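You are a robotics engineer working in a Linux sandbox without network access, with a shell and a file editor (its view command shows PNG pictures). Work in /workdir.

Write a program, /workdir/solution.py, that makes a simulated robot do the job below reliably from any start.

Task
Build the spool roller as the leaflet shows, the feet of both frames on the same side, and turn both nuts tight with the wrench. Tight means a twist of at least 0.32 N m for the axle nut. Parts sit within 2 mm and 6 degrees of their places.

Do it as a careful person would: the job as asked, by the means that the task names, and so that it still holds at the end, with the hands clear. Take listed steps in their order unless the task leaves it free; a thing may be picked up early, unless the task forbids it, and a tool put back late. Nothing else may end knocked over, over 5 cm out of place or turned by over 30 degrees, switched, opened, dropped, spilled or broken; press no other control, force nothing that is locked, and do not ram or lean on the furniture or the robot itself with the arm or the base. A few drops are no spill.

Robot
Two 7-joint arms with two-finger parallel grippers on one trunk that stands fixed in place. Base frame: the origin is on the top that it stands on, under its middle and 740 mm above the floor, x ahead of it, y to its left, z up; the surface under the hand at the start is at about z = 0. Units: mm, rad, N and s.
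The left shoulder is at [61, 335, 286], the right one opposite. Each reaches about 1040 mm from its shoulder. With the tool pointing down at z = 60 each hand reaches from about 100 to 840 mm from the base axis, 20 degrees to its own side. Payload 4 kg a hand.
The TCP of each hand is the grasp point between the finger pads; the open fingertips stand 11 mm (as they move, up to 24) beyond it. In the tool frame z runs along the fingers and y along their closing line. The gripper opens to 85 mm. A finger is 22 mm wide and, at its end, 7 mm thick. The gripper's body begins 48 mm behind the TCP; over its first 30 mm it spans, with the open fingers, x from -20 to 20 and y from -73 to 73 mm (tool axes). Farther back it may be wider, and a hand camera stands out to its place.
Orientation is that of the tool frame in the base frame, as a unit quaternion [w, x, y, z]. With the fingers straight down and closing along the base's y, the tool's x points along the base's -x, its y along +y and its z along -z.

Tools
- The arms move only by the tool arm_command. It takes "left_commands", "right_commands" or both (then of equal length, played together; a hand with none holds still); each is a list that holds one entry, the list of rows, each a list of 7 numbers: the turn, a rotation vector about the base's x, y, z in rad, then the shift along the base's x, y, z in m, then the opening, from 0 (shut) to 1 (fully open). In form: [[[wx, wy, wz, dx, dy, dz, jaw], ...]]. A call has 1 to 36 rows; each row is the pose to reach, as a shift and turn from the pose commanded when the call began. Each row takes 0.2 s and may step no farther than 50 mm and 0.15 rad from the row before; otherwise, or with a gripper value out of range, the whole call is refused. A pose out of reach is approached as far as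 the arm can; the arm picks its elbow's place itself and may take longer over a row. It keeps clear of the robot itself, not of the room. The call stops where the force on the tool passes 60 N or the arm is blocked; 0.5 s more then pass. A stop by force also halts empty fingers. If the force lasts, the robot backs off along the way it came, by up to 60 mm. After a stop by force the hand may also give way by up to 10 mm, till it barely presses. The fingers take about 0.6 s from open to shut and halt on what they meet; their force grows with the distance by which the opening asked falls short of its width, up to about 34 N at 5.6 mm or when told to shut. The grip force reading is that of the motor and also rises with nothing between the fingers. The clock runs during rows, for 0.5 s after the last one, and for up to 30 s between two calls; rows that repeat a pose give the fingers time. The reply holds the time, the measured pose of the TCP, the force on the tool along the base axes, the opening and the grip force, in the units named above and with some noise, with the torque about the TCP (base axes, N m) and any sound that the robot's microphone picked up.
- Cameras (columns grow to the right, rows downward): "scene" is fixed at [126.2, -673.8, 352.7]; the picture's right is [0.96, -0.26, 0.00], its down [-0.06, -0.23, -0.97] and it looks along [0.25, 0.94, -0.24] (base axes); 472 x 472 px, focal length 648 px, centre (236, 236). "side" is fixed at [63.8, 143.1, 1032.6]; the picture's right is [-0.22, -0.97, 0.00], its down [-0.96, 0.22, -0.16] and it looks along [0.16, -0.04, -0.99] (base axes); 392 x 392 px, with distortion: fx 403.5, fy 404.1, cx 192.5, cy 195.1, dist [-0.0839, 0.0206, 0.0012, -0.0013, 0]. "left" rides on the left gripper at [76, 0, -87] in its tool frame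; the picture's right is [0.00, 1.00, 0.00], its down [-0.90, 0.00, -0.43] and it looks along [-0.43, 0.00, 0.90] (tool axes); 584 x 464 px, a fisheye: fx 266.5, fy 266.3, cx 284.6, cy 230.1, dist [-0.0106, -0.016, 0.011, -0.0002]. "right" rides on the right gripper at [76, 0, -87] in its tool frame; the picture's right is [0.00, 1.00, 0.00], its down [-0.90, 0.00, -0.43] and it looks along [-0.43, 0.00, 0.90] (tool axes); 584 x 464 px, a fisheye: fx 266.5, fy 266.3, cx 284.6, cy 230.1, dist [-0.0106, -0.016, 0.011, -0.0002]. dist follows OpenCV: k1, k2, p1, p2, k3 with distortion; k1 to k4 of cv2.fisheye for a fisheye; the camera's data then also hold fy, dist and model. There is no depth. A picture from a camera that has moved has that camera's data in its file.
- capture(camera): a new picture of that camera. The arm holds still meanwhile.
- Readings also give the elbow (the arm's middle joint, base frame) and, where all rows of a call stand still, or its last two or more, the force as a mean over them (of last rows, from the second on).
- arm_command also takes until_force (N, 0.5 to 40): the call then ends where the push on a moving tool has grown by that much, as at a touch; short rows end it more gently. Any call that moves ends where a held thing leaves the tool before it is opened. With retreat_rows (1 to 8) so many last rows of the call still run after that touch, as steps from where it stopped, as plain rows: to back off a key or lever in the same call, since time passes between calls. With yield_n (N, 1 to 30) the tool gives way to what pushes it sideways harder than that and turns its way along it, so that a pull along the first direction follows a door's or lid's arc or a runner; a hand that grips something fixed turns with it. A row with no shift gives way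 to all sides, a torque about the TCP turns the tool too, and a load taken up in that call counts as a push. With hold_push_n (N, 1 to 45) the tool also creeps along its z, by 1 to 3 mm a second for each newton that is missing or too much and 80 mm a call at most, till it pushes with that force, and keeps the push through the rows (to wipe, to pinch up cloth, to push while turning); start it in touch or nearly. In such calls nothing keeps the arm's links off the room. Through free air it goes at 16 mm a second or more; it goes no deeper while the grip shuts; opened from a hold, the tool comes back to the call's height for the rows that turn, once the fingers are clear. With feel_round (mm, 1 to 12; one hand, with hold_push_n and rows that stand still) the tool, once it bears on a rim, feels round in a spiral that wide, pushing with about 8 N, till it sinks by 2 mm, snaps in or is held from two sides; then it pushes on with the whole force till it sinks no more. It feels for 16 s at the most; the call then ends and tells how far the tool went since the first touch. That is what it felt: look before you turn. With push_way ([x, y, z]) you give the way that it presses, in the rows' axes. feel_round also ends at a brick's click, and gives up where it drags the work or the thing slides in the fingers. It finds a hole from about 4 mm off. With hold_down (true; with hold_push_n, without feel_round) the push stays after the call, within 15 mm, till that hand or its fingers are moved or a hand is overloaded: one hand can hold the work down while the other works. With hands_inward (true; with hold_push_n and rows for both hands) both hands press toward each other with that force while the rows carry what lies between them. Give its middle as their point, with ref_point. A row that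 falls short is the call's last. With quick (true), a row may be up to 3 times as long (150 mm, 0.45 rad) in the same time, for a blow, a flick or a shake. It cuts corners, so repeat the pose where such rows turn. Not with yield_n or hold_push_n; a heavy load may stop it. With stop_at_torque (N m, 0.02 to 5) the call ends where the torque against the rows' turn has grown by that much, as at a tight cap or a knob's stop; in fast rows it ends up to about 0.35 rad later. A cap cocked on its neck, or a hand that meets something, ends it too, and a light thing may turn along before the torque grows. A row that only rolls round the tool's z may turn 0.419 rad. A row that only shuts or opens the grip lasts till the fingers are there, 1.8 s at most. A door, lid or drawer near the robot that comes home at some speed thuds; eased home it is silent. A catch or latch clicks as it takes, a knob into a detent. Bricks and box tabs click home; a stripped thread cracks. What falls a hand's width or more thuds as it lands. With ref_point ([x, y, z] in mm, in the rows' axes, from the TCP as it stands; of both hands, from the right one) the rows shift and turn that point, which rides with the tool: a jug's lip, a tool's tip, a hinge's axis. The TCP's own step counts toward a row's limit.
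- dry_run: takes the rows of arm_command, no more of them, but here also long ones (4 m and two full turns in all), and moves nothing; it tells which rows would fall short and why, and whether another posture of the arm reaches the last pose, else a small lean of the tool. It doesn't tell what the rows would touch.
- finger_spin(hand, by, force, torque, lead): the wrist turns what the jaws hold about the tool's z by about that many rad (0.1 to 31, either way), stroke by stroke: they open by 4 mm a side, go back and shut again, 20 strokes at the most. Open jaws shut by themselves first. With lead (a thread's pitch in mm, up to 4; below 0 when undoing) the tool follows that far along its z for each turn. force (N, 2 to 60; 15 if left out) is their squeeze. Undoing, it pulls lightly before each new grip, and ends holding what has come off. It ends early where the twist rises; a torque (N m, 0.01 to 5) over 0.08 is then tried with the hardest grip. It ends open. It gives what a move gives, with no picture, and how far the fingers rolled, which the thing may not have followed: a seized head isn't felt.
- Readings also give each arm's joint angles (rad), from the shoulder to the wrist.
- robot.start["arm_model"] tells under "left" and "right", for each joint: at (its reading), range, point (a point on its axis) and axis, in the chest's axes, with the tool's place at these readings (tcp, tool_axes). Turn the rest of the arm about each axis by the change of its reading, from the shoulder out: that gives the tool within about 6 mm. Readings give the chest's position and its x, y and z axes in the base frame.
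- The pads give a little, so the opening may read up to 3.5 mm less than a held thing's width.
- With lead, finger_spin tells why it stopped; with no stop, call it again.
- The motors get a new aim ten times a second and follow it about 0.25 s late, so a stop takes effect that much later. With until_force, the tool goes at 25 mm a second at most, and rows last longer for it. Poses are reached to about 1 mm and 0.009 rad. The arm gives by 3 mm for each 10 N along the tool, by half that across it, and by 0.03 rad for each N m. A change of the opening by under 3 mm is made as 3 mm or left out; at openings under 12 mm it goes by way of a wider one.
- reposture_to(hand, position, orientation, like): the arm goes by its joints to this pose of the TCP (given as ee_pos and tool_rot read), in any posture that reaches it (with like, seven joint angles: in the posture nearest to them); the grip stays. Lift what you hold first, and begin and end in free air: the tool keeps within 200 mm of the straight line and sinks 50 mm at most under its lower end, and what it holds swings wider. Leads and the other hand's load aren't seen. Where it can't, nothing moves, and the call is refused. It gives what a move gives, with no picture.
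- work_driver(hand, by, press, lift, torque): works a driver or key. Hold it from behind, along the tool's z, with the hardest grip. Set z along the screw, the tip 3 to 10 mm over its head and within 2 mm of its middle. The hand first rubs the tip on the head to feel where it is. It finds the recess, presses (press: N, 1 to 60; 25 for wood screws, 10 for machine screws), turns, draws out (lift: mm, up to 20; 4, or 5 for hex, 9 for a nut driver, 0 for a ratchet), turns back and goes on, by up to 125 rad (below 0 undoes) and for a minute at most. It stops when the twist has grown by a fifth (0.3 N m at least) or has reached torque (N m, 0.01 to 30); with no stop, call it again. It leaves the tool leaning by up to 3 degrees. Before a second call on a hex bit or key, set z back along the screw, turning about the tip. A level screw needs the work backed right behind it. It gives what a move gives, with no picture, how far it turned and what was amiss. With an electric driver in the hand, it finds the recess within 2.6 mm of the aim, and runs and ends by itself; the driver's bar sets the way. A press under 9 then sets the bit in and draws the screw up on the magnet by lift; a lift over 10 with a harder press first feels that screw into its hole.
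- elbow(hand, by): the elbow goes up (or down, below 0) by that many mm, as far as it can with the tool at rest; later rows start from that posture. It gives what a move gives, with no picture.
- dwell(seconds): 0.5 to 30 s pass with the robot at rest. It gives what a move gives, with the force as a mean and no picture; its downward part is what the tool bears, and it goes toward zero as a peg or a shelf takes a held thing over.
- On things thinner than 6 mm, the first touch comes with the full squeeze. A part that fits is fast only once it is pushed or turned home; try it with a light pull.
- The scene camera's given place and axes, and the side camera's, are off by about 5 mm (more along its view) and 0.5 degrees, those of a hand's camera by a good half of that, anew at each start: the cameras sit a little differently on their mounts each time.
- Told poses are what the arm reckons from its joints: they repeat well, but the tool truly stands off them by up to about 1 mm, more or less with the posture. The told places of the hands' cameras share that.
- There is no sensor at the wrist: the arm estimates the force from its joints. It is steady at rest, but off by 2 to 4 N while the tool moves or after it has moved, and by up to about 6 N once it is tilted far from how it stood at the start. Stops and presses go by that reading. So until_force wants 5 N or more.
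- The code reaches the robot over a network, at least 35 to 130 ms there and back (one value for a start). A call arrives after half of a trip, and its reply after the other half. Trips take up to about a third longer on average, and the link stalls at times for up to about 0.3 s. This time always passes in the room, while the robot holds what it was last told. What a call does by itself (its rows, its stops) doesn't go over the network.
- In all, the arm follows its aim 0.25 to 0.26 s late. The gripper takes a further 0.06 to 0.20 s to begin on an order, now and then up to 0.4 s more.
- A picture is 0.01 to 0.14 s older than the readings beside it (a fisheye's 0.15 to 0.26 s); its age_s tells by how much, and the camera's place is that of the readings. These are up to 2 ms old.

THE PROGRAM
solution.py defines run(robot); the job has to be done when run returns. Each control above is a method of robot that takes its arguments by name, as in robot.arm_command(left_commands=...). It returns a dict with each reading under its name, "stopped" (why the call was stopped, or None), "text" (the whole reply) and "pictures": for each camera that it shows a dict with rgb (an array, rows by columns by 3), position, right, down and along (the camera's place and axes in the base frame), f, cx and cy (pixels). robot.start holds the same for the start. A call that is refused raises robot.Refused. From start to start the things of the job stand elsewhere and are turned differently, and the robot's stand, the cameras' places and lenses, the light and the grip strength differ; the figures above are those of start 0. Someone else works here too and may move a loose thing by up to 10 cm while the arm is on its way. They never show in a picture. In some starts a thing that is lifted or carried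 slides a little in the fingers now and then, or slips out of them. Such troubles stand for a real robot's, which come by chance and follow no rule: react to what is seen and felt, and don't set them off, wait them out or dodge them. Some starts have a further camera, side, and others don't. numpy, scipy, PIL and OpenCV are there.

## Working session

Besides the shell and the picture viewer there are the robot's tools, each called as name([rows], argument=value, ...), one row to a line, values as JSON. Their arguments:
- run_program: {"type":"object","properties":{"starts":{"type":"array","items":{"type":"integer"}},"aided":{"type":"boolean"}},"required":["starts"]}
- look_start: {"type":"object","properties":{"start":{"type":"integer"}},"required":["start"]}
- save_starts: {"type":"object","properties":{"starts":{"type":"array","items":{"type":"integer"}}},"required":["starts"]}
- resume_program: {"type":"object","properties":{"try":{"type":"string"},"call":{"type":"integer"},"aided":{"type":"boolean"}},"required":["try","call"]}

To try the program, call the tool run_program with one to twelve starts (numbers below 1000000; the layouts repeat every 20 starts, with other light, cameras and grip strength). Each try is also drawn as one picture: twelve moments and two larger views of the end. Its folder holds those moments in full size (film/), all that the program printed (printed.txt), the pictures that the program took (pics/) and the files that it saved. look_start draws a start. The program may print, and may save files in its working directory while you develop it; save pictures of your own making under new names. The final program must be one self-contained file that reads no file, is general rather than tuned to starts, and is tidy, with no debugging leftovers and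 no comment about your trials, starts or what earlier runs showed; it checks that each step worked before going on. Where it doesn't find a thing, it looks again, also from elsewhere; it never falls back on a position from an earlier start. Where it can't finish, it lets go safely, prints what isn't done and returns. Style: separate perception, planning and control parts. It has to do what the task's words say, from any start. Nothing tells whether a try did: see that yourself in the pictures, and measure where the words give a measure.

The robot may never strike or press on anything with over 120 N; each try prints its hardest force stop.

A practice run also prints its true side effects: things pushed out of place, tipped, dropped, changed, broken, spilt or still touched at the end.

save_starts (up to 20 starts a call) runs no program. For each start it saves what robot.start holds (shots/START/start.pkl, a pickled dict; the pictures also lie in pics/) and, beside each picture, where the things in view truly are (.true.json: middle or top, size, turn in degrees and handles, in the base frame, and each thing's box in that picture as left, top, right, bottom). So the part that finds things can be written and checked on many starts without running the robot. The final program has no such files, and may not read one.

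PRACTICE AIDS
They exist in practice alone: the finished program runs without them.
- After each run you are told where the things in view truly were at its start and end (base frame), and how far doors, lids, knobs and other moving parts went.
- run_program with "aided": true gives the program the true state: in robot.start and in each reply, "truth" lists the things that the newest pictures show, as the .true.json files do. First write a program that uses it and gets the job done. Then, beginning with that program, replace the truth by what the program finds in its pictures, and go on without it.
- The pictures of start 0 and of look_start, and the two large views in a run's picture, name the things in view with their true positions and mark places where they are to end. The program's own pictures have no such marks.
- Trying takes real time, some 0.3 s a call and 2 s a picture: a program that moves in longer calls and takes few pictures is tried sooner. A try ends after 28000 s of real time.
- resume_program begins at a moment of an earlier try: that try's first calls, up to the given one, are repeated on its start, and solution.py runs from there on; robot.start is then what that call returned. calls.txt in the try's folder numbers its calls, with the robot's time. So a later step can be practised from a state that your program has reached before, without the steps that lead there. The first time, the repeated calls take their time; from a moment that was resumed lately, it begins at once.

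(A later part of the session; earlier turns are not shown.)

```bash
cd /workdir; cat src/c_planning.py
```

```text
# ======================================================================================
# Planning
# ======================================================================================

TRAVEL_FLOOR = AXLE_TIP + 14        # between two places the hand and its load stay above this
LOOK_FLOOR = 96.0                   # the fingertips' height for a look at a part: above a standing roller
LOWEST_OVER_AXLE = AXLE_TIP - 42    # the TCP's height at which an axle between the fingers nears the palm
ROW_SHIFT, ROW_TURN = 45.0, 0.13
YAWS = np.arange(24) * 15 * DEG
LEANS = np.array([0, 8, -8, 16, -16, 24, -24, 32, -32]) * DEG
PAD_OFFSETS = (0, 4, -4, 7, -7)
WOUND_UP, UNWOUND = 325 * DEG, 25 * DEG      # the hand's roll at either end of a stroke on a nut
FLAT = 60 * DEG                     # from one flat of a nut to the next
STROKE = 58 * DEG                   # the longest pull of the spanner
JAW_CLEAR = 21.0                    # drawn back so far, its jaw is clear of the nut
SAG = {ROLLER: 6, SPANNER: 10}      # by how much these may come to hang lower than they were taken
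SMALL = (SPACER, NUT)               # short enough to fall on their faces when they are let go aslant
CAMERA_PLACE = np.array([76.0, 0.0, -87.0])


@dataclass(eq=False)
class Pose:
    """A pose of the tool: fingers down and turned by yaw. A tilt leans the hand toward that yaw, camera on top."""
    place: np.ndarray
    yaw: float
    tilt: float = 0.0

    @cached_property
    def axes(self):
        return turn_z(self.yaw) @ turn_y(self.tilt) @ np.diag([-1.0, 1.0, -1.0])

    @staticmethod
    def of(place, axes):
        return Pose(place, heading(axes[:, 1]) - np.pi / 2, np.arctan2(axes[2, 0], -axes[2, 2]))

    @staticmethod
    def putting(local, point, yaw, tilt=0.0):
        """The pose that brings a point of the tool frame to a point of the base frame."""
        return Pose(point - Pose(point, yaw, tilt).axes @ local, yaw, tilt)

    def to_world(self, points):
        return np.asarray(points, float) @ self.axes.T + self.place

    def lowest(self, points):
        return self.to_world(points)[:, 2].min()

    def shifted(self, by):
        return replace(self, place=self.place + by)

    def at(self, z):
        return replace(self, place=at_height(self.place, z))

    def turned(self, angle, pivot):
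        return Pose(pivot + turn_z(angle) @ (self.place - pivot), self.yaw + angle, self.tilt)


def line(start, goal, step=ROW_SHIFT):
    """Poses, one for each row, on the straight way to the goal."""
    shift, spin, lean = goal.place - start.place, wrap(goal.yaw - start.yaw), goal.tilt - start.tilt
    count = int(max(np.linalg.norm(shift) / step, np.hypot(spin, lean) / ROW_TURN)) + 1
    return [Pose(start.place + s * shift, start.yaw + s * spin, start.tilt + s * lean)
            for s in np.arange(1, count + 1) / count]


class Limb:
    """What one arm can reach with its elbow up."""

    # Least and greatest value, and the distance from them at which the strain begins.
    LIMITS = np.array([(262, 722, 45),                  # from the shoulder to the wrist
                       (0.25, 1.9, 0.2),                # the wrist's bend
                       (-2.6, 2.6, 0.6),                # the forearm's twist
                       (20 * DEG, 340 * DEG, 0.2),      # the hand's roll
                       (240, np.inf, 20),               # from the shoulder to the wrist, seen from above
                       (112, np.inf, 90),               # the same from the other shoulder, less the room that a lean takes
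                       (55, np.inf, 50)])               # how far the wrist is ahead of the shoulder

    def __init__(self, model, chest):
        shoulder, elbow, wrist = np.array(model["point"])[[1, 3, 5]]
        self.shoulder = shoulder + chest
        self.upper, self.fore, self.hand = np.linalg.norm(np.diff([shoulder, elbow, wrist, model["tcp"]], axis=0), axis=1)

    def span(self, pose):
        return pose.place - self.hand * pose.axes[:, 2] - self.shoulder

    def posture(self, pose):
        span, (_, closing, fingers) = self.span(pose), pose.axes.T
        length, side = np.linalg.norm(span), unit(np.cross(UP, span))
        drop = np.arccos(np.clip((self.fore ** 2 + length ** 2 - self.upper ** 2) / (2 * self.fore * length), -1, 1))
        forearm = turn(side * drop) @ unit(span)
        hinge = unit(np.cross(forearm, fingers))
        return np.array([length, np.arccos(np.clip(forearm @ fingers, -1, 1)),
                         np.arctan2(np.cross(side, hinge) @ forearm, side @ hinge),
                         np.arctan2(np.cross(closing, hinge) @ fingers, closing @ hinge) % (2 * np.pi),
                         np.hypot(*span[:2]), np.hypot(span[0], span[1] + 2 * self.shoulder[1]) - 70 * abs(np.sin(pose.tilt)), span[0]])

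    def roll(self, pose):
        return self.posture(pose)[3]

    def strain(self, pose):
        """Zero well inside the limits, one at a limit and infinite beyond."""
        spare = np.min((self.posture(pose)[:, None] - self.LIMITS[:, :2]) * [1, -1], axis=1) / self.LIMITS[:, 2]
        return np.sum(np.maximum(1 - spare, 0) ** 2) if spare.min() >= 0 else np.inf

    def swing(self, start, roll, goal):
        """Poses on the way to the goal that takes the wrist round the shoulder and keeps the roll in its range."""
        ends = []
        for pose, near in ((start, roll), (goal, self.roll(goal))):
            span = self.span(pose)
            bearing = heading(span)
            ends.append([np.hypot(*span[:2]), bearing, pose.place[2], near + wrap(pose.yaw - bearing - near), pose.tilt])

        def between(share):
            radius, bearing, z, spin, tilt = np.array([1 - share, share]) @ ends
            wrist = self.shoulder + radius * way(bearing)
            return Pose.putting([0, 0, -self.hand], wrist, bearing + spin, tilt).at(z)

        samples = [between(share) for share in np.linspace(0, 1, 9)]
        rows = max(max(np.linalg.norm(b.place - a.place) / ROW_SHIFT, np.hypot(b.yaw - a.yaw, b.tilt - a.tilt) / ROW_TURN)
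                   for a, b in zip(samples, samples[1:]))
        return [between(share) for share in np.linspace(0, 1, int(8 * rows) + 2)]

    def rest(self):
        """High and out to its own side, clear of the other arm."""
        bearing = np.sign(self.shoulder[1]) * 35 * DEG
        return Pose(at_height(self.shoulder + 330 * way(bearing), 520), bearing + np.pi)


def skin(boxes, step):
    """Points all over the faces of boxes."""
    points = []
    for ranges in boxes:
        grid = np.stack(np.meshgrid(*(np.linspace(a, b, int((b - a) / step) + 2) for a, b in ranges)), axis=-1)
        outer = np.ones(grid.shape[:3], bool)
        outer[1:-1, 1:-1, 1:-1] = False
        points.append(grid[outer])
    return np.vstack(points)


@lru_cache(maxsize=64)
def hand_points(width, opening):
    """The fingers as they sweep from one opening to the other, and the bulk behind: links, cameras and wrist."""
    boxes = finger_boxes(width, opening)
    behind = [((55, 100), (-25, 25), (-115, -66)), ((36, 60), (-14, 14), (-128, -92)), ((30, 75), (-47, 47), (-175, -138)),
              ((-52, -28), (-26, 26), (-122, -79)), ((-42, 42), (-44, 44), (-140, -96)), ((-48, 46), (-46, 46), (-320, -140))]
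    return skin(boxes[:4], 3), np.vstack([skin(boxes[4:], 8), skin(behind, 12)])


class Relief:
    """The height of all that stands on the table, on a grid of 1 mm round the board."""

    SIZE = 1100
    ENDLESS = 2000

    def __init__(self, scene, shoulders, without=None, axle=None):
        self.origin = np.round(scene.board.place[:2]) - self.SIZE // 2
        self.points = np.dstack([np.moveaxis(np.indices((self.SIZE,) * 2), 0, 2) + self.origin, np.zeros((self.SIZE,) * 2)])
        self.heights = scene.leaflet.heights(self.points) if scene.leaflet else np.zeros((self.SIZE,) * 2)
        for body in scene.bodies(without):
            for prism in body.kind.solid:
                self.raise_to(body, prism)
        cv2.circle(self.heights, self.cell(np.zeros(2)), 58, self.ENDLESS, -1)      # the robot's trunk
        if axle is not None:
            cv2.circle(self.heights, self.cell(axle), 19, 0, -1)
        self.aloft = np.clip(beyond_board(scene.board, self.points) - 120, 0, 150)      # room for things that were not seen
        for shoulder in shoulders:
            cv2.line(self.aloft, self.cell(np.zeros(2)), self.cell(shoulder), self.ENDLESS, 104)
        self.widened = {}

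    def cell(self, point):
        return [int(k) for k in self.cells(point)[::-1]]

    def cells(self, points):
        return np.clip(np.round(points[..., :2] - self.origin).astype(int), 0, self.SIZE - 1)

    def raise_to(self, body, prism, far=1e6):
        corners = body.to_world(prism.corners)
        low, high = self.cells(corners.min(axis=0)), self.cells(corners.max(axis=0)) + 1
        window = self.heights[low[0]:high[0], low[1]:high[1]]
        eye = at_height(corners.mean(axis=0), far)
        rays = unit(self.points[low[0]:high[0], low[1]:high[1]].reshape(-1, 3) - eye)
        np.maximum(window, (far + body.entry(eye, rays, [prism]) * rays[:, 2]).reshape(window.shape), out=window)

    def lift(self, points, margin, high=False):
        """How far the points must rise to clear all that lies within a margin of them; high ones also mind the shoulders."""
        if (margin, high) not in self.widened:
            heights = np.maximum(self.heights, self.aloft) if high else self.heights
            self.widened[margin, high] = cv2.dilate(heights.astype(np.float32), disc_kernel(margin))
        return np.max(self.widened[margin, high][tuple(self.cells(points).T)] - points[:, 2])

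    def room(self, pose, width, opening, rise=0.0):
        """A cost for how narrow it is for the hand, and the pose raised by what it needs, up to rise."""
        fingers, bulk = (pose.to_world(points) for points in hand_points(round(width), round(opening)))
        if self.lift(bulk, 6, True) < -3:
            for margin, cost in ((4, 0), (2, 0.4), (1, 1.5), (0, 4)):
                lift = max(self.lift(fingers, margin) + 1.3, 0)
                if lift <= rise:
                    return cost + 0.3 * lift, pose.shifted(lift * UP)
        return np.inf, pose

    def free_spots(self, radius):
        """Points of the board with at least so much level room round them, each with that room."""
        level = (abs(self.heights - BOARD_TOP) < 0.5).astype(np.uint8)
        room = cv2.distanceTransform(level, cv2.DIST_L2, 5)[::15, ::15]
        return list(zip(self.points[::15, ::15][room >= radius] + BOARD_TOP * UP, room[room >= radius]))


@dataclass
class Hold:
    """Where the fingers may take a part: a point of it that lies so deep between them, and the hand's choices."""
    point: np.ndarray
    depth: float
    width: float
    yaws: np.ndarray
    tilts: np.ndarray = field(default_factory=lambda: LEANS)
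    offsets: tuple = (0,)
    cost: float = 0.0       # by which it is worse than the part's best hold


def holds(part):
    kind, both_ways = part.kind, np.array([0, np.pi])
    if not part.upright:
        along = heading(part.axes[:, 2]) + both_ways
        if kind is ROLLER:
            return [Hold(part.place, 12, 30, along, np.arange(-60, 61, 6) * DEG),
                    Hold(part.place, 10, kind.height, along + np.pi / 2),
                    *(Hold(part.to_world([0, 0, z]), 12, 30, along, np.arange(-54, 55, 6) * DEG, cost=2) for z in (-16, 16))]
        return [Hold(part.place, 5, kind.width * np.cos(aslant) + kind.height * abs(np.sin(aslant)), along + aslant,
                     offsets=(*PAD_OFFSETS, 9, -9, 10.5, -10.5), cost=min(6 * abs(np.sin(2 * aslant)), 3))
                for aslant in np.array([0, -7, 7, -15, 15, -45, 45, -75, 75, 90]) * DEG]
    if kind is SPANNER:
        return [Hold(on_spanner(part, station), depth, width, handle_heading(part) + both_ways, cost=cost + 3 * (depth < 9))
                for station, width, cost in ((92, kind.width, 0), (80, 12.5, 1), (68, 12, 2)) for depth in (9, 3.5)]
    if kind is SIDE_FRAME:
        return [Hold(part.to_world([0, -5, 4]), 6.5, kind.width, part.yaw + both_ways)]
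    top = part.place + kind.height / 2 * UP
    if kind is ROLLER:
        return [Hold(top, 20, kind.width, YAWS)]
    return [Hold(top, 6, kind.width, part.yaw + YAWS[::4] if kind is NUT else YAWS, offsets=PAD_OFFSETS)]


def slightness(held, width):
    """A cost for how little of a small lying part's length the pads cover."""
    if held.kind not in SMALL or abs(held.axes[2, 2]) > 0.75:
        return 0.0
    along = held.to_world(np.linspace(-0.5, 0.5, 17)[:, None] * held.kind.height * UP)
    covered = np.mean((abs(along[:, 0]) < 11) & (along[:, 2] < finger_reach(width) - 1.8))
    return 6 * (1 - covered) if covered > 0.45 else np.inf


def opening_for(width):
    return min(8 + 1.12 * width, 85.0)


def standing_tilts(held):
    """The hand's tilts at which a held part will stand when it is let go, the best first."""
    sideways, along = held.axes[[0, 2], 2]
    standing = wrap(np.arctan2(-sideways, along) - 40 * DEG, np.pi) + 40 * DEG
    low_corner = held.kind in SMALL and held.place[0] < 1       # there it nearly touches the board when let go
    rights_itself = (43 if low_corner else 3) * DEG
    tilts = sorted({np.clip(standing, -45 * DEG, most * DEG) for most in (62, 55, 48)}, reverse=True)
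    return [tilt for tilt in tilts if abs(held.axes[1, 2]) < 0.3 and abs(standing - tilt) < rights_itself
            and Pose(np.zeros(3), 0, tilt).to_world(held.place - 12 * UP)[2] < 10]


def squared_up(part, yaw, width):
    """A small lying part between pads that have closed to this width: they hold it by its ends, or across its bore."""
    return replace(part, axes=lying(yaw + 90 * DEG * (width < 10.5)))


@dataclass
class Grasp:
    arm: object
    pose: Pose
    width: float
    held: Body          # the part in the tool frame
    direct: bool        # whether it can go on to its seat from this grasp
    stands: bool        # whether it can be put down upright
    cost: float


class Planner:
    """Chooses arms, poses and ways that are in reach and clear of what the scene holds."""

    def __init__(self, scene, arms):
        self.scene, self.arms = scene, arms
        self.shunned = []       # poses at which something went wrong

    def relief(self, without=None, axle=None):
        return Relief(self.scene, [arm.limb.shoulder for arm in self.arms], without, axle)

    def effort(self, arm, pose, rise=0.0):
        """What it costs this arm to get to a pose, and from there up by so much."""
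        cost = arm.limb.strain(pose) + arm.limb.strain(pose.shifted(rise * UP))
        if np.isinf(cost):
            return cost
        cost += sum(3 for bad in self.shunned if apart(bad.place, pose.place) < 30 and abs(wrap(bad.yaw - pose.yaw)) < 0.7)
        return cost + 0.2 * abs(arm.limb.roll(pose) - arm.roll) + 1.5 * arm.resting + 1.5 * (not arm.calibrated)

    @staticmethod
    def cheapest(options, what, place=None):
        """The choice of least cost among tuples that begin with their cost."""
        cost, *choice = min(options, key=lambda option: option[0], default=(np.inf,))
        if np.isinf(cost):
            raise NoRoom(what, place)
        return choice

    def route(self, arm, goal, opening):
        """Poses from where the arm is up to a safe height, across, and down to the goal."""
        fingers, bulk = hand_points(round(opening), round(opening))
        points = np.vstack([fingers, bulk] + ([arm.held.corners() + SAG.get(arm.held.kind, 0) * UP] if arm.held else []))
        relief, frame = self.relief(), self.scene.frame.place
        hubs = [Pose(frame, heading(frame - arm.limb.shoulder) + roll) for roll in (arm.roll, arm.limb.roll(goal))]
        ahead = [pose.shifted([70, 0, 0]) for pose in (arm.pose, goal)]
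        for stops in ([arm.pose, goal], [arm.pose, *hubs, goal], [arm.pose, ahead[0], *hubs, ahead[1], goal]):
            z = max(max(relief.lift(pose.to_world(points), 6) + 12, relief.lift(pose.to_world(bulk), 5, True) + 12,
                        TRAVEL_FLOOR - pose.lowest(points))
                    for pose in self.swings(arm, [stop.at(0) for stop in stops])[1:])
            if z < 500:
                across = self.swings(arm, [stop.at(max(z, stop.place[2])) for stop in stops])
                up = line(arm.pose, across[0]) + across[:1] if z > arm.place[2] + 3 else []
                down = across[-1:] + line(across[-1], goal, 30) if z > goal.place[2] + 3 else [goal]
                return up + across[1:] + down
        raise Trouble("found no way past the robot's own body")

    @staticmethod
    def swings(arm, stops):
        poses = [stops[0]]
        for k, stop in enumerate(stops[1:]):
            poses += arm.limb.swing(poses[-1], arm.limb.roll(poses[-1]) if k else arm.roll, stop)[1:]
        return poses

    def lookout(self, arms, eye, yaw=None):
        """An arm and a pose that bring its camera to a point, or as near to it as is in reach."""
        relief, options = self.relief(), []
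        for arm, facing, nearer in itertools.product(arms, YAWS, (0, 40, -40, 80, -80, 130, -130, 200)):
            pose = Pose.putting(CAMERA_PLACE, eye - nearer * unit(at_height(eye - arm.limb.shoulder, 0)), facing)
            cost = self.effort(arm, pose) + abs(nearer) / 30 + (0 if yaw is None else 1.5 * abs(wrap(facing - yaw)))
            if cost < np.inf:
                options.append((cost + relief.room(pose, 0, 85)[0], arm, pose))
        return self.cheapest(options, "look there")

    def over(self, grasp):
        """A pose straight above a grasp from which to look at the part."""
        fingers = hand_points(round(grasp.width), round(opening_for(grasp.width)))[0]
        return grasp.pose.shifted(max(LOOK_FLOOR - grasp.pose.lowest(fingers), 45) * UP)

    def grasps(self, part, relief):
        for hold, arm in itertools.product(holds(part), self.arms):
            for yaw, tilt in itertools.product(hold.yaws, hold.tilts):
                pad = np.array([0, 0, finger_reach(hold.width) - hold.depth])
                effort = self.effort(arm, Pose.putting(pad, hold.point, yaw, tilt), TRAVEL_FLOOR - BOARD_TOP)
                for offset in hold.offsets if effort < np.inf else ():
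                    pose = Pose.putting(pad + [offset, 0, 0], hold.point, yaw, tilt)
                    narrow, pose = relief.room(pose, hold.width, opening_for(hold.width), 2.5 + 3 * abs(np.sin(tilt)))
                    cost = effort + narrow + hold.cost + slightness(part.within(pose), hold.width)
                    if cost < np.inf:
                        yield self.rate(arm, pose, hold.width, part, offset, cost)

    def grasp(self, part, seat=None):
        """The best grasp for a part: one that takes it to its seat, else one that takes it to a better place."""
        grasps = sorted(self.grasps(part, self.relief(without=part)), key=lambda grasp: grasp.cost)
        bare = seat and self.relief(without=part, axle=seat.place)
        for grasp in grasps[:60]:
            if not (seat and grasp.direct) or min(cost for cost, _ in self.seatings(grasp, seat, bare)) < np.inf:
                return grasp
        if grasps and abs(grasps[0].pose.tilt) > 10 * DEG:
            return replace(grasps[0], direct=False)
        raise NoRoom(f"take the {part.kind.name}", (seat if grasps else part).place)

    @staticmethod
    def rate(arm, pose, width, part, offset, cost):
        held = part.within(pose)
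        stands = bool(standing_tilts(held))
        direct = part.upright and (part.kind is not NUT or (pose.tilt == 0 and offset == 0))
        if part.kind is ROLLER and stands and not part.upright:
            cost += 3 * abs(abs(pose.tilt) - 50 * DEG)
        else:
            cost += 6 * abs(pose.tilt) + 0.12 * abs(offset + 7 * (stands and not part.upright))
        if part.kind is SPANNER:
            direct = direct and held.place[0] > 0       # the jaw belongs on the camera's side
            cost += 12 * abs(pose.tilt) + 12 * (not direct)
        return Grasp(arm, pose, width, held, direct, stands, cost + (0 if direct else 5 if stands else 10))

    def seatings(self, grasp, seat, relief):
        """Poses that have the held part on its seat, or as low over it as the palm allows, with their costs."""
        held, tilt, opening = grasp.held, grasp.pose.tilt, opening_for(grasp.width)
        fixed_yaw = seat.yaw - held.carried_by(Pose(seat.place, 0, tilt)).yaw
        for yaw in {SIDE_FRAME: [fixed_yaw], SPANNER: fixed_yaw + YAWS[::4]}.get(held.kind, YAWS):
            pose = Pose.putting(held.place, seat.place, yaw, tilt)
            pose = pose.at(max(pose.place[2], LOWEST_OVER_AXLE))
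            cost = self.effort(grasp.arm, pose, TRAVEL_FLOOR - pose.lowest(held.corners()))
            if cost < np.inf:
                cost += relief.room(pose, grasp.width, opening, 3)[0] + self.next_step_cost(grasp, pose, seat, relief)
            yield cost, pose

    def next_step_cost(self, grasp, pose, seat, relief):
        """A nut needs a long first stroke. The spanner needs room to turn, and best comes along the frame, which tips least so."""
        limb, kind = grasp.arm.limb, grasp.held.kind
        if kind is NUT:
            return abs(limb.roll(pose) - WOUND_UP)
        if kind is SPANNER:
            free, narrow = self.pull(grasp, pose, seat.place, relief)
            across = abs(np.sin(grasp.held.carried_by(pose).yaw - self.scene.frame.yaw))
            return 3 * across + narrow + 6 * (STROKE - free) if free > 0.35 * STROKE else np.inf
        return 0.0

    @staticmethod
    def pull(grasp, pose, pivot, relief):
        """How far the spanner can be pulled round from a pose and still be drawn off, and the worst cost on that way."""
        handle = np.array([on_spanner(grasp.held, station) for station in range(-10, 130, 4)])
        approach, free, worst, spare = grasp.held.carried_by(pose).yaw, 0.0, 0.0, 0.06
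        for angle in np.linspace(-spare, STROKE + spare, 11):
            swept = [pose.turned(-angle, pivot).shifted(-back * way(approach - angle)) for back in (0, JAW_CLEAR)]
            cost = max(np.inf if relief.lift(p.to_world(handle), 16) > 0
                       else grasp.arm.limb.strain(p) + relief.room(p, grasp.width, grasp.width + 16)[0] for p in swept)
            if np.isinf(cost):
                break
            free, worst = angle - spare, max(worst, cost)
        return free, worst

    def seating(self, grasp, seat):
        options = self.seatings(grasp, seat, self.relief(axle=seat.place))
        return self.cheapest(options, f"bring the {grasp.held.kind.name} to its place", seat.place)[0]

    def set_downs(self, grasp, tilt, stands, relief):
        """Poses at this tilt that have the held part just over a free spot of the board, the best first."""
        arm, held = grasp.arm, grasp.held
        size = np.linalg.norm(held.kind.corners[:, :2] if stands else held.kind.corners, axis=1).max()
        fingers = hand_points(round(grasp.width), round(opening_for(grasp.width)))[0]
        level = Pose(np.zeros(3), 0, tilt)
        bottom = min(level.lowest(held.corners()), level.lowest(fingers) - 1.5)
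        spots = [(-min(room, size + 45) / 10 + abs(apart(spot, arm.limb.shoulder) - 480) / 150
                  + max(190 - apart(spot, self.scene.frame.place), 0) / 30 * (held.kind is ROLLER), spot)
                 for spot, room in relief.free_spots(min(size + 8, 42))]
        options = []
        for rank, (worth, spot) in enumerate(sorted(spots, key=lambda s: s[0])):
            for yaw in YAWS if rank < 60 or len(options) < 10 else ():
                pose = Pose.putting(held.place, spot, yaw, tilt).at(BOARD_TOP - bottom)
                cost = worth + self.effort(arm, pose, TRAVEL_FLOOR - BOARD_TOP)
                if cost < np.inf and relief.lift(pose.to_world(held.corners()), 4) < 1:
                    cost += relief.room(pose, grasp.width, opening_for(grasp.width), 1)[0]
                    options += [(cost, pose)] * bool(cost < np.inf)
        return [pose for _, pose in sorted(options, key=lambda option: option[0])]

    def laying_down(self, grasp):
        """A pose in which to let the held part go, upright if that can be, and how the part will rest there."""
        held, relief = replace(grasp.held, score=0.0), self.relief()
        if held.kind in (SPANNER, SIDE_FRAME):      # these go back on their rests
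            pose = self.back_on_rests(grasp)
            part = held.carried_by(pose)
            if self.effort(grasp.arm, pose, TRAVEL_FLOOR - BOARD_TOP) < np.inf and relief.lift(part.corners(), 2) < 7:
                return pose, part
        for tilt in standing_tilts(held):
            for pose in self.set_downs(grasp, tilt, True, relief)[:1]:
                part = held.carried_by(pose)
                return pose, Body(held.kind, at_height(part.place, BOARD_TOP + held.kind.height / 2), turn_z(part.yaw))
        poses = self.set_downs(grasp, grasp.pose.tilt, False, relief)
        if not poses:
            raise NoRoom(f"put the {held.kind.name} down", None)
        pose = next((pose for pose in poses[:150] if self.can_stand_up(held.carried_by(pose), relief)), poses[0])
        return pose, held.carried_by(pose)

    def back_on_rests(self, grasp):
        held, tilt = grasp.held, grasp.pose.tilt
        home, level = self.scene.holder(held.kind, held.kind.holders[0]), held.carried_by(Pose(np.zeros(3), 0, tilt))
        if held.kind is SPANNER:        # either side up
            return Pose.putting(on_spanner(held, 80), on_spanner(home, 80), handle_heading(home) - handle_heading(level), tilt)
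        return Pose.putting(held.place, home.place, home.yaw - level.yaw, tilt)

    def can_stand_up(self, part, relief):
        """Whether a lying part can be taken so that it stands when it is put down, even if it rolls a little."""
        rolled = (replace(part, place=part.place + aside * np.cross(UP, part.axes[:, 2])) for aside in (0, -8, 8))
        return all(any(grasp.stands and grasp.cost < 12 for grasp in self.grasps(body, relief)) for body in rolled)

    def at_axle(self, point, opening, tilt, cost_of):
        """An arm and a pose in which the fingertips, astride an axle, are at this point of it."""
        relief, options = self.relief(axle=point), []
        edge = np.array([-11.0 * (tilt > 0), 0, finger_reach(opening)])
        for arm, yaw in itertools.product(self.arms, YAWS):
            pose = Pose.putting(edge, point, yaw, tilt)
            cost = self.effort(arm, pose, TRAVEL_FLOOR - point[2])
            if cost < np.inf:
                options.append((cost + cost_of(arm, pose) + relief.room(pose, opening, opening + 12)[0], arm, pose))
        return self.cheapest(options, "reach the part on the axle", point)

    def pushing(self, point, opening, tilt):
        """Under load the arm yields along its reach: the pads should lie that way."""
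        return self.at_axle(point, opening, tilt, lambda arm, pose: abs(np.sin(pose.yaw - heading(point - arm.limb.shoulder))))

    def spinning(self, point):
        """At a nut the wrist needs room to roll both ways."""
        return self.at_axle(point, NUT.width, 0, lambda arm, pose: 3 * abs(arm.limb.roll(pose) - WOUND_UP + 1.5 * FLAT))

    def pinching(self, point, width, yaw):
        """The fingers close along the line that they would at this yaw."""
        return self.at_axle(point, width, 0, lambda arm, pose: 10 * abs(np.sin(pose.yaw - yaw)))
```

```bash
cd /workdir; cat src/d_control.py; sed -n 1,300p src/e_job.py
```

```text
# ======================================================================================
# Control
# ======================================================================================

FULLY_OPEN = 85.0
ROLL_ROW = 0.4      # a row that only rolls the tool may turn it this far
GIVE = 0.75         # the most that the arm yields to a push from below, for each N
DRAG_GIVE = 12.0    # how far it yields while it pushes a bearing along an axle
SPIN_SQUEEZE = 10.0
SPIN_TWIST = 0.06   # the fingers only run a nut down; it is for the spanner to tighten it
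DRIFT = 0.33        # as it yields, the tool moves away from the shoulder by this share of that


class Arm:
    """One arm with its gripper and its camera."""

    def __init__(self, robot, side):
        self.robot, self.side = robot, side
        self.limb = Limb(robot.start["arm_model"][side], robot.start["chest position"])
        self.read(robot.start)
        self.mount = Mount(robot.start["pictures"][side], self.place, self.axes)
        self.aim, self.aim_axes = self.place, self.axes     # as last commanded: rows count from there
        self.opening = min(self.width, FULLY_OPEN)          # as last asked
        self.held = None                                    # the part between the fingers, in the tool frame
        self.resting = self.calibrated = False

    def read(self, reply):
        def reading(name):
            return np.array(reply[f"{self.side}_{name}"], float)
        self.place, self.width = reading("ee_pos"), float(reading("gripper_width"))
        self.axes = Rotation.from_quat(np.roll(reading("tool_rot"), -1)).as_matrix()
        self.force, self.torque = reading("wrist_force"), reading("wrist_torque")
        self.joints, self.inward = reading("joint angles"), 1 if self.side == "right" else -1
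        self.roll = np.pi + self.inward * self.joints[6]
        self.stopped = reply.get("stopped")

    @property
    def pose(self):
        return Pose.of(self.place, self.axes)

    @property
    def aimed(self):
        return Pose.of(self.aim, self.aim_axes)

    def correct_aim(self, share=1.0):
        """Moves the reckoned aim by this share toward the measured pose."""
        self.aim = self.aim + share * (self.place - self.aim)
        self.aim_axes = turn(share * turn_vector(self.axes @ self.aim_axes.T)) @ self.aim_axes

    def play(self, rows, **options):
        """Plays rows of a turn and a shift, both counted from the aim."""
        listed = [[*map(float, spin), *(float(d) / 1000 for d in shift), self.opening / FULLY_OPEN] for spin, shift in rows]
        self.read(self.robot.arm_command(**{f"{self.side}_commands": [listed]}, **options))
        self.aim, self.aim_axes = self.aim + rows[-1][1], turn(rows[-1][0]) @ self.aim_axes
        if self.stopped:
            self.correct_aim()
        if self.held and self.width < 4:
            name, self.held = self.held.kind.name, None
            raise Trouble(f"the {name} slipped out of the fingers")

    def follow(self, poses, **options):
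        """Moves through poses, one for each row; tells whether it was stopped on the way."""
        while poses:
            rows = [np.array([turn_vector(pose.axes @ self.aim_axes.T), pose.place - self.aim]) for pose in poses[:33]]
            rows = list(itertools.takewhile(lambda row: np.linalg.norm(row[0]) < 2.9, rows))
            lead_in = int(np.max(np.linalg.norm(rows[0], axis=1) / [0.145, 48])) + 1
            self.play([rows[0] * k / lead_in for k in range(1, lead_in)] + rows, **options)
            if self.stopped:
                return True
            if not options and np.linalg.norm(self.place - self.aim) > 15:
                self.correct_aim()
                raise Trouble(f"the {self.side} arm fell short of its pose")
            poses = poses[len(rows):]
        return False

    def move(self, poses):
        """Moves through poses in free air."""
        if self.follow(poses + poses[-1:]):
            raise Trouble(f"the {self.side} arm met something on its way")
        self.correct_aim(0.3 if np.linalg.norm(self.place - self.aim) < 1.5 else 1.0)

    def go(self, goal, step=12.0):
        for _ in range(2):
            self.move(line(self.pose, goal, step))
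            if np.linalg.norm(self.place - goal.place) < 1.5:
                return

    def rise(self, by, step=20.0):
        self.go(self.aimed.at(self.place[2] + by), step)

    def touch(self, goal, force, gentle=6.0):
        """Goes down toward a pose, slowly over its last stretch, till it meets that force; tells whether it did."""
        start = self.aimed
        slow = goal.shifted(np.clip(start.place[2] - goal.place[2], 0, gentle) * UP)
        fast = line(start, slow, 5) if start.place[2] > slow.place[2] + 0.5 else []
        return self.follow(fast + line(fast[-1] if fast else start, goal, 1.6), until_force=force)

    def press(self, goal, force, touch=0.0, stop=True):
        """Pushes something from so far above a pose straight down; tells how far above that pose it got.

        With a hard stop there, the rows lead on beyond it till the force is reached."""
        heights = np.r_[np.arange(150, 0, -5), np.arange(0, -(GIVE * force + 3) * stop - 1, -2.5)]
        heights = heights[heights < self.aim[2] - goal.place[2] - 1]
        gives = np.clip(touch - heights, 0, DRAG_GIVE) + np.maximum(-heights - DRAG_GIVE, 0)
        inward = DRIFT * unit(at_height(self.limb.shoulder - goal.place, 0))
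        if not self.follow([goal.shifted(z * UP + give * inward) for z, give in zip(heights, gives)], until_force=force):
            self.follow([goal.at(self.place[2])] * 2, until_force=force)
        return self.place[2] - goal.place[2]

    def nudge(self, shift):
        self.play([(np.zeros(3), shift)])

    def grip(self, opening):
        self.opening = float(opening)
        self.nudge(np.zeros(3))

    def release(self):
        self.held = None
        self.grip(opening_for(self.width))

    def spin(self, angle):
        """Rolls the upright tool, clockwise as seen from above."""
        count = int(abs(angle) / ROLL_ROW) + 1
        self.play([(-UP * angle * k / count, np.zeros(3)) for k in [*range(1, count + 1), count]])

    def spin_down(self, angle):
        """Turns a nut down its thread stroke by stroke; tells whether it got snug on the way."""
        self.read(self.robot.finger_spin(hand=self.side, by=float(min(angle, 31)), force=SPIN_SQUEEZE,
                                         torque=SPIN_TWIST, lead=THREAD_PITCH))
        self.correct_aim()
        self.opening = min(self.width, FULLY_OPEN)
        return any(words in (self.stopped or "") for words in ("twist", "too hard"))

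    def twist_at(self, pose):
        """Goes to a pose close by; gives the twist that is felt against turning clockwise, in N m."""
        self.follow([pose] * 2)
        return self.torque[2]

    @property
    def swivel(self):
        """How far the first joint is turned from where the arm points; turned far, it soon reaches its end."""
        return self.joints[0] - self.inward * heading(self.limb.span(self.pose))

    def square_shoulder(self):
        """Takes the usual posture, with the tool where it is."""
        like = self.joints * [1, 0, 0, 1, 0, 1, 1] - self.swivel * np.eye(7)[0]
        orientation = np.roll(Rotation.from_matrix(self.axes).as_quat(), 1)
        self.read(self.robot.reposture_to(hand=self.side, position=self.place.tolist(),
                                          orientation=orientation.tolist(), like=like.tolist()))
        self.correct_aim()

    def look(self):
        self.read(self.robot.dwell(seconds=0.5))
        picture = self.robot.capture(camera=self.side)["pictures"][self.side]
        return View(picture, self.place, self.width, self.mount)
# ======================================================================================
# The job
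# ======================================================================================

TRIES = 7
SEATED = 2.5            # a part counts as on its seat when it is seen no higher than this
FELT_SEATED = 1.6       # or when it is felt no higher than this
PUSH_OPENINGS = {SPACER: 10.0, BEARING: 11.0, ROLLER: 23.0, SIDE_FRAME: 0.0, NUT: 11.0}
PUSH_FORCE = 38.0
PUSH_TILT = 34 * DEG    # leaning so, the fingertips reach down an axle that is longer than they are
JAW_LIFT = 1.5          # the spanner's jaw goes so far above the nut's middle, to be clear of the frame
JAW_ON = 0.8            # and stops so far short of having the nut at its bottom
TIGHT = 0.88            # the felt load at which a nut has stopped turning, about twice the twist that the task asks
PRY = 0.3               # a twist also pries the fingers open: so much is added to that load for each mm
MOST_SWIVEL = 1.2
OVERVIEWS = [(400, -170, 340), (400, -20, 340), (400, 130, 340)]
STATIONS = [(x, -25, 312) for x in (-250, -90, 80, 220)]        # places for the camera, in the board's axes
FAR_STATIONS = [(-380, -60, 330), (-200, -170, 330), (60, -170, 330), (330, -110, 330), (330, 90, 330),
                (60, 110, 330), (-200, 110, 330)]
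PROBES = np.vstack([np.zeros((1, 3)), circle(1.3, 6)[[0, 3, 1, 4, 2, 5]], circle(2.6, 10)])


class Job:
    def __init__(self, robot):
        self.scene = Scene()
        self.arms = [Arm(robot, side) for side in ("right", "left")]
        self.planner = Planner(self.scene, self.arms)
        self.grasp = None       # by which the working arm holds its part
        self.tight = []         # the nuts that the spanner has been turned on far enough

    # ---------------------------------------------------------------- getting about

    def travel(self, goal, opening=None):
        arm = self.arm
        try:
            route = self.planner.route(arm, goal, arm.width if opening is None else opening)
            if opening is not None:
                if arm.place[2] < TRAVEL_FLOOR + 15:        # the fingers keep their opening till they are clear
                    top = max(k for k, pose in enumerate(route) if k == 0 or apart(pose.place, arm.place) < 0.5)
                    arm.move(route[:top + 1])
                    route = route[top:]
                arm.opening = opening
            arm.move(route)
        except Trouble:
            self.planner.shunned.append(goal)
            raise

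    def rest(self, arm):
        goal = arm.limb.rest()
        if self.scene.frame:
            arm.move(self.planner.route(arm, goal, arm.width))
        else:
            lifted = arm.pose.at(max(arm.place[2], OVERVIEWS[0][2]))
            arm.move(line(arm.pose, lifted) + arm.limb.swing(lifted, arm.roll, goal))
        arm.resting = True
        if abs(arm.swivel) > MOST_SWIVEL:
            with contextlib.suppress(arm.robot.Refused):
                arm.square_shoulder()

    def use(self, arm):
        for other in self.arms:
            if other is not arm and not other.resting:
                self.rest(other)
        self.arm, arm.resting = arm, False
        if self.scene.frame and not arm.calibrated:
            self.calibrate([])

    def look_from(self, eye, arms, yaw=None):
        arm, pose = self.planner.lookout(arms, eye, yaw)
        self.use(arm)
        self.travel(pose, None if arm.held else FULLY_OPEN)
        return arm.look()

    def station(self, place):
        return at_height(self.scene.board.to_world(place), place[2])

    # ---------------------------------------------------------------- finding things

    def survey(self, arm):
        """Finds the board, the leaflet and the parts."""
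        scene, views = self.scene, []
        self.use(arm)
        if abs(arm.swivel) > MOST_SWIVEL:
            self.rest(arm)
            self.use(arm)
        arm.opening = FULLY_OPEN
        arm.go(arm.pose.at(max(arm.place[2], OVERVIEWS[0][2])), ROW_SHIFT)
        for roll, higher in ((320 * DEG, 0), (250 * DEG, 90), (160 * DEG, 90)):
            for place in sorted(np.array(OVERVIEWS) + higher * UP, key=lambda place: apart(place, arm.place)):
                arm.move(arm.limb.swing(arm.pose, arm.roll, Pose(place, heading(place - arm.limb.shoulder) + roll)))
                views.append(arm.look())
            if scene.find_frame(views):
                break
        else:
            raise Trouble("the axle frame was not found")
        scene.leaflet = find_leaflet(views, scene.board)
        for kind in (ROLLER, SIDE_FRAME):
            scene.find_parts(kind, views)
        stations = self.calibrate(views)
        scene.leaflet = find_leaflet(views[-3:] + stations, scene.board) or scene.leaflet
        scene.loose = []
        for kind in (ROLLER, SIDE_FRAME, BEARING, SPANNER, NUT, SPACER):
            scene.find_parts(kind, stations)

    def calibrate(self, views):
        """Looks along the board and at the frame from all sides to learn how the camera sits; gives the former views."""
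        arm, scene = self.arm, self.scene
        arm.calibrated = True
        eyes = [self.station(place) for place in STATIONS]
        eyes = eyes if apart(eyes[0], arm.place) < apart(eyes[-1], arm.place) else eyes[::-1]
        stations = [self.look_from(eye, [arm], scene.board.yaw + np.pi / 2) for eye in eyes]
        views = views + stations
        rolls = [(5.6, 165, 0), (4.2, 200, 40), (2.7, 165, 0), (1.3, 200, 30)]
        for roll, z, aside in rolls if arm.roll > np.pi else rolls[::-1]:
            yaw = heading(scene.frame.place - arm.limb.shoulder) + roll
            self.travel(Pose(at_height(scene.frame.place + aside * way(yaw), z), yaw))
            views.append(arm.look())
        frame, board = calibrate(arm.mount, views, [scene.frame, scene.board], scene.bodies()[2:])
        scene.move_frame(frame)
        scene.board = board
        return stations

    def look_for(self, kind, count, stations, near, again=False):
        """Looks from these stations, the nearest first, till so many loose parts of a kind are known.

        When it looks again, it does so from the other side and with more patience."""
        scene = self.scene
        for eye in sorted(map(self.station, stations), key=lambda eye: apart(eye, near)):
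            if len(scene.parts(kind)) < count:
                with contextlib.suppress(NoRoom):       # a far station may be out of reach
                    view = self.look_from(eye, self.arms, scene.board.yaw + (-90 if again else 90) * DEG)
                    scene.follow_rollers(view)
                    scene.find_parts(kind, [view], 2 * again)

    def find_part(self, kind, near):
        """The loose part of a kind that is nearest to a place; where none is known, the hands look about for one."""
        scene = self.scene
        self.look_for(kind, 1, STATIONS, near)
        self.look_for(kind, 1, FAR_STATIONS, near)
        self.look_for(kind, 1, STATIONS + FAR_STATIONS, near, again=True)
        if not scene.parts(kind):
            raise Trouble(f"no {kind.name} was found")
        return min(scene.parts(kind), key=lambda part: apart(part.place, near))

    def find_frame_again(self):
        for higher in (0, 80):
            if self.scene.find_frame([self.look_from(self.station((x, -25, 330 + higher)), [self.arm]) for x in (-70, 70)]):
                return
        raise Trouble("the axle frame is not to be seen")

    def inspect(self, seat):
        """How far above its seat a part sits on the axle, or None if there is none."""
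        scene, arm = self.scene, self.arm
        if seat.kind in (NUT, SPACER) and seat.place[2] > 40:
            return self.feel_top(seat)
        for aside in (None, 70 * DEG, 70 * DEG):
            place = seat.carried_by(scene.frame).place
            if aside is None and apart(arm.place, place) < 15 and apart(arm.pose.to_world(CAMERA_PLACE), place) > 60:
                view = arm.look()
            else:
                yaw = arm.pose.yaw + (aside or 0)
                view = self.look_from(at_height(place - 95 * way(yaw), 252), [arm], yaw)
            height = scene.height_over(seat, view) if scene.refit_frame(view, [seat.carried_by(scene.frame)]) else None
            if height is not None:
                return height
        return None

    def feel_top(self, seat):
        """The same for small parts high on the axle, which do not show well: the fingertips touch them, astride it."""
        top, opening = seat.carried_by(self.scene.frame).place + seat.kind.height / 2 * UP, PUSH_OPENINGS[seat.kind]
        arm, goal = self.planner.spinning(top) if seat.kind is NUT else self.planner.pushing(top, opening, 0)
        self.reach_over(arm, goal, opening)
        arm.touch(goal.shifted(-5 * UP), 6, 18)
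        height = arm.place[2] - goal.place[2]
        self.leave_push()
        return height if height > -3 else None

    # ---------------------------------------------------------------- taking and laying down

    def take(self, kind, near, seat=None):
        """Takes the part of a kind that is nearest to a place, after a fresh look at it from above."""
        scene, planner = self.scene, self.planner
        for _ in range(6):
            part = self.find_part(kind, near)
            near, grasp = part.place, planner.grasp(part, seat and seat.carried_by(scene.frame))
            self.use(grasp.arm)
            self.travel(planner.over(grasp), opening_for(grasp.width))
            view = self.arm.look()
            scene.follow_rollers(view)
            part = scene.look_again(part, view)
            if part is None:
                planner.shunned.append(grasp.pose)
                continue
            near, grasp = part.place, planner.grasp(part, seat and seat.carried_by(scene.frame))
            pose = self.arm.pose
            if grasp.arm is self.arm and apart(grasp.pose.place, pose.place) < 12 \
                    and np.hypot(wrap(grasp.pose.yaw - pose.yaw), grasp.pose.tilt - pose.tilt) < 20 * DEG:
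                return self.pick(part, grasp)
        raise Trouble(f"the {kind.name} could not be taken")

    def fetch(self, kind, seat):
        """Takes a part so that it can go on its seat; one that lies badly is first put in a better place."""
        near = seat.carried_by(self.scene.frame).place      # a part that fell close by must go before it is built over
        self.look_for(kind, self.scene.due(kind), STATIONS, near)
        for _ in range(5):
            self.take(kind, near, seat)
            if self.grasp.direct:
                return
            self.lay_down()
            near = self.arm.place
        raise Trouble(f"the {kind.name} could not be stood up")

    def make_room(self, place):
        """Moves a roller away that crowds this place; else forgets the part there, so that it is looked for anew."""
        scene = self.scene
        if any(1 < apart(roller.place, place) < 130 for roller in scene.parts(ROLLER)):
            self.take(ROLLER, place)
            self.lay_down()
        else:
            scene.loose = [part for part in scene.loose if apart(part.place, place) > 1]

    def pick(self, part, grasp):
        arm = self.arm
        arm.opening = opening_for(grasp.width)
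        arm.go(grasp.pose.at(arm.place[2]))
        arm.touch(grasp.pose, 10, 3)
        if arm.place[2] < grasp.pose.place[2] + 3:
            arm.grip(0)
            if -3.5 < arm.width - grasp.width < 2.5 or (arm.width > 5 and not part.upright):
                gripped = squared_up(part, arm.pose.yaw, arm.width) if part.kind in SMALL and not part.upright else part
                arm.held = gripped.within(arm.pose)
                arm.held.place[1] = grasp.held.place[1]
                self.grasp = replace(grasp, held=arm.held, width=grasp.width if part.upright else arm.width)
                self.scene.take(part)
                arm.rise(16, 8)
                return
            arm.release()
        self.planner.shunned.append(grasp.pose)
        self.scene.give_up(part)
        raise Trouble(f"the fingers missed the {part.kind.name}")

    def lay_down(self):
        pose, part = self.planner.laying_down(self.grasp)
        self.put(pose, part)

    def put(self, pose, part):
        """Lowers the held part till it touches, near this pose, and lets it go."""
        arm = self.arm
        self.travel(pose.at(pose.place[2] + LOOK_FLOOR - BOARD_TOP))
        arm.touch(pose.shifted(-2 * UP), 6)
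        if arm.place[2] > pose.place[2] + 12:
            self.planner.shunned.append(pose)
            raise Trouble(f"something is in the way of the {part.kind.name}")
        arm.release()
        self.scene.loose.append(part)
        arm.rise(45, 12)

    # ---------------------------------------------------------------- mounting

    def hover(self, seat):
        """Holds the part over the axles, looks at both, and gives the pose that has it on its seat."""
        arm, scene = self.arm, self.scene
        for _ in range(2):
            goal = self.planner.seating(self.grasp, seat.carried_by(scene.frame))
            self.travel(self.sunk(goal, AXLE_TIP - TRAVEL_FLOOR))
            view = arm.look()
            if scene.refit_frame(view, [arm.held.carried_by(view.hand[0])]):
                arm.held = scene.in_hand(arm.held, view)
                target = seat.carried_by(scene.frame)
                turn_by = wrap(target.yaw - arm.held.carried_by(goal).yaw) * (seat.kind is SIDE_FRAME)
                return Pose.putting(arm.held.place, target.place, goal.yaw + turn_by, goal.tilt)
            self.find_frame_again()
        raise Trouble("the axle frame is not where it was")

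    def depth(self, pose):
        """How far below the axles' tips the held part reaches at this pose."""
        return AXLE_TIP - pose.to_world(self.arm.held.place)[2] + self.arm.held.kind.height / 2

    def sunk(self, pose, depth):
        return pose.shifted((self.depth(pose) - depth) * UP)

    def feel_for(self, goal, below):
        """Lowers the held part to a pose, trying round about till it gets so far below; gives that pose, or None."""
        arm = self.arm
        for probe in PROBES:
            trial = goal.shifted(turn_z(goal.yaw) @ probe)
            arm.go(trial.shifted(6 * UP))
            arm.go(trial.shifted(3 * UP))       # the felt force jumps as the arm turns from rising to sinking
            arm.touch(trial.shifted(-(below + 4) * UP), 7, 7)
            if arm.place[2] < goal.place[2] - below:
                return trial
            arm.rise(3)
        return None

    def feel_tip(self, on_tip):
        """Touches the axle's tip with the held part's rim; gives the pose at the height that this proves."""
        arm, aside = self.arm, on_tip.shifted(4.5 * on_tip.axes[:, 1])
        arm.go(aside.shifted(4 * UP))
        if not arm.touch(aside.shifted(-8.5 * UP), 7, 13):
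```

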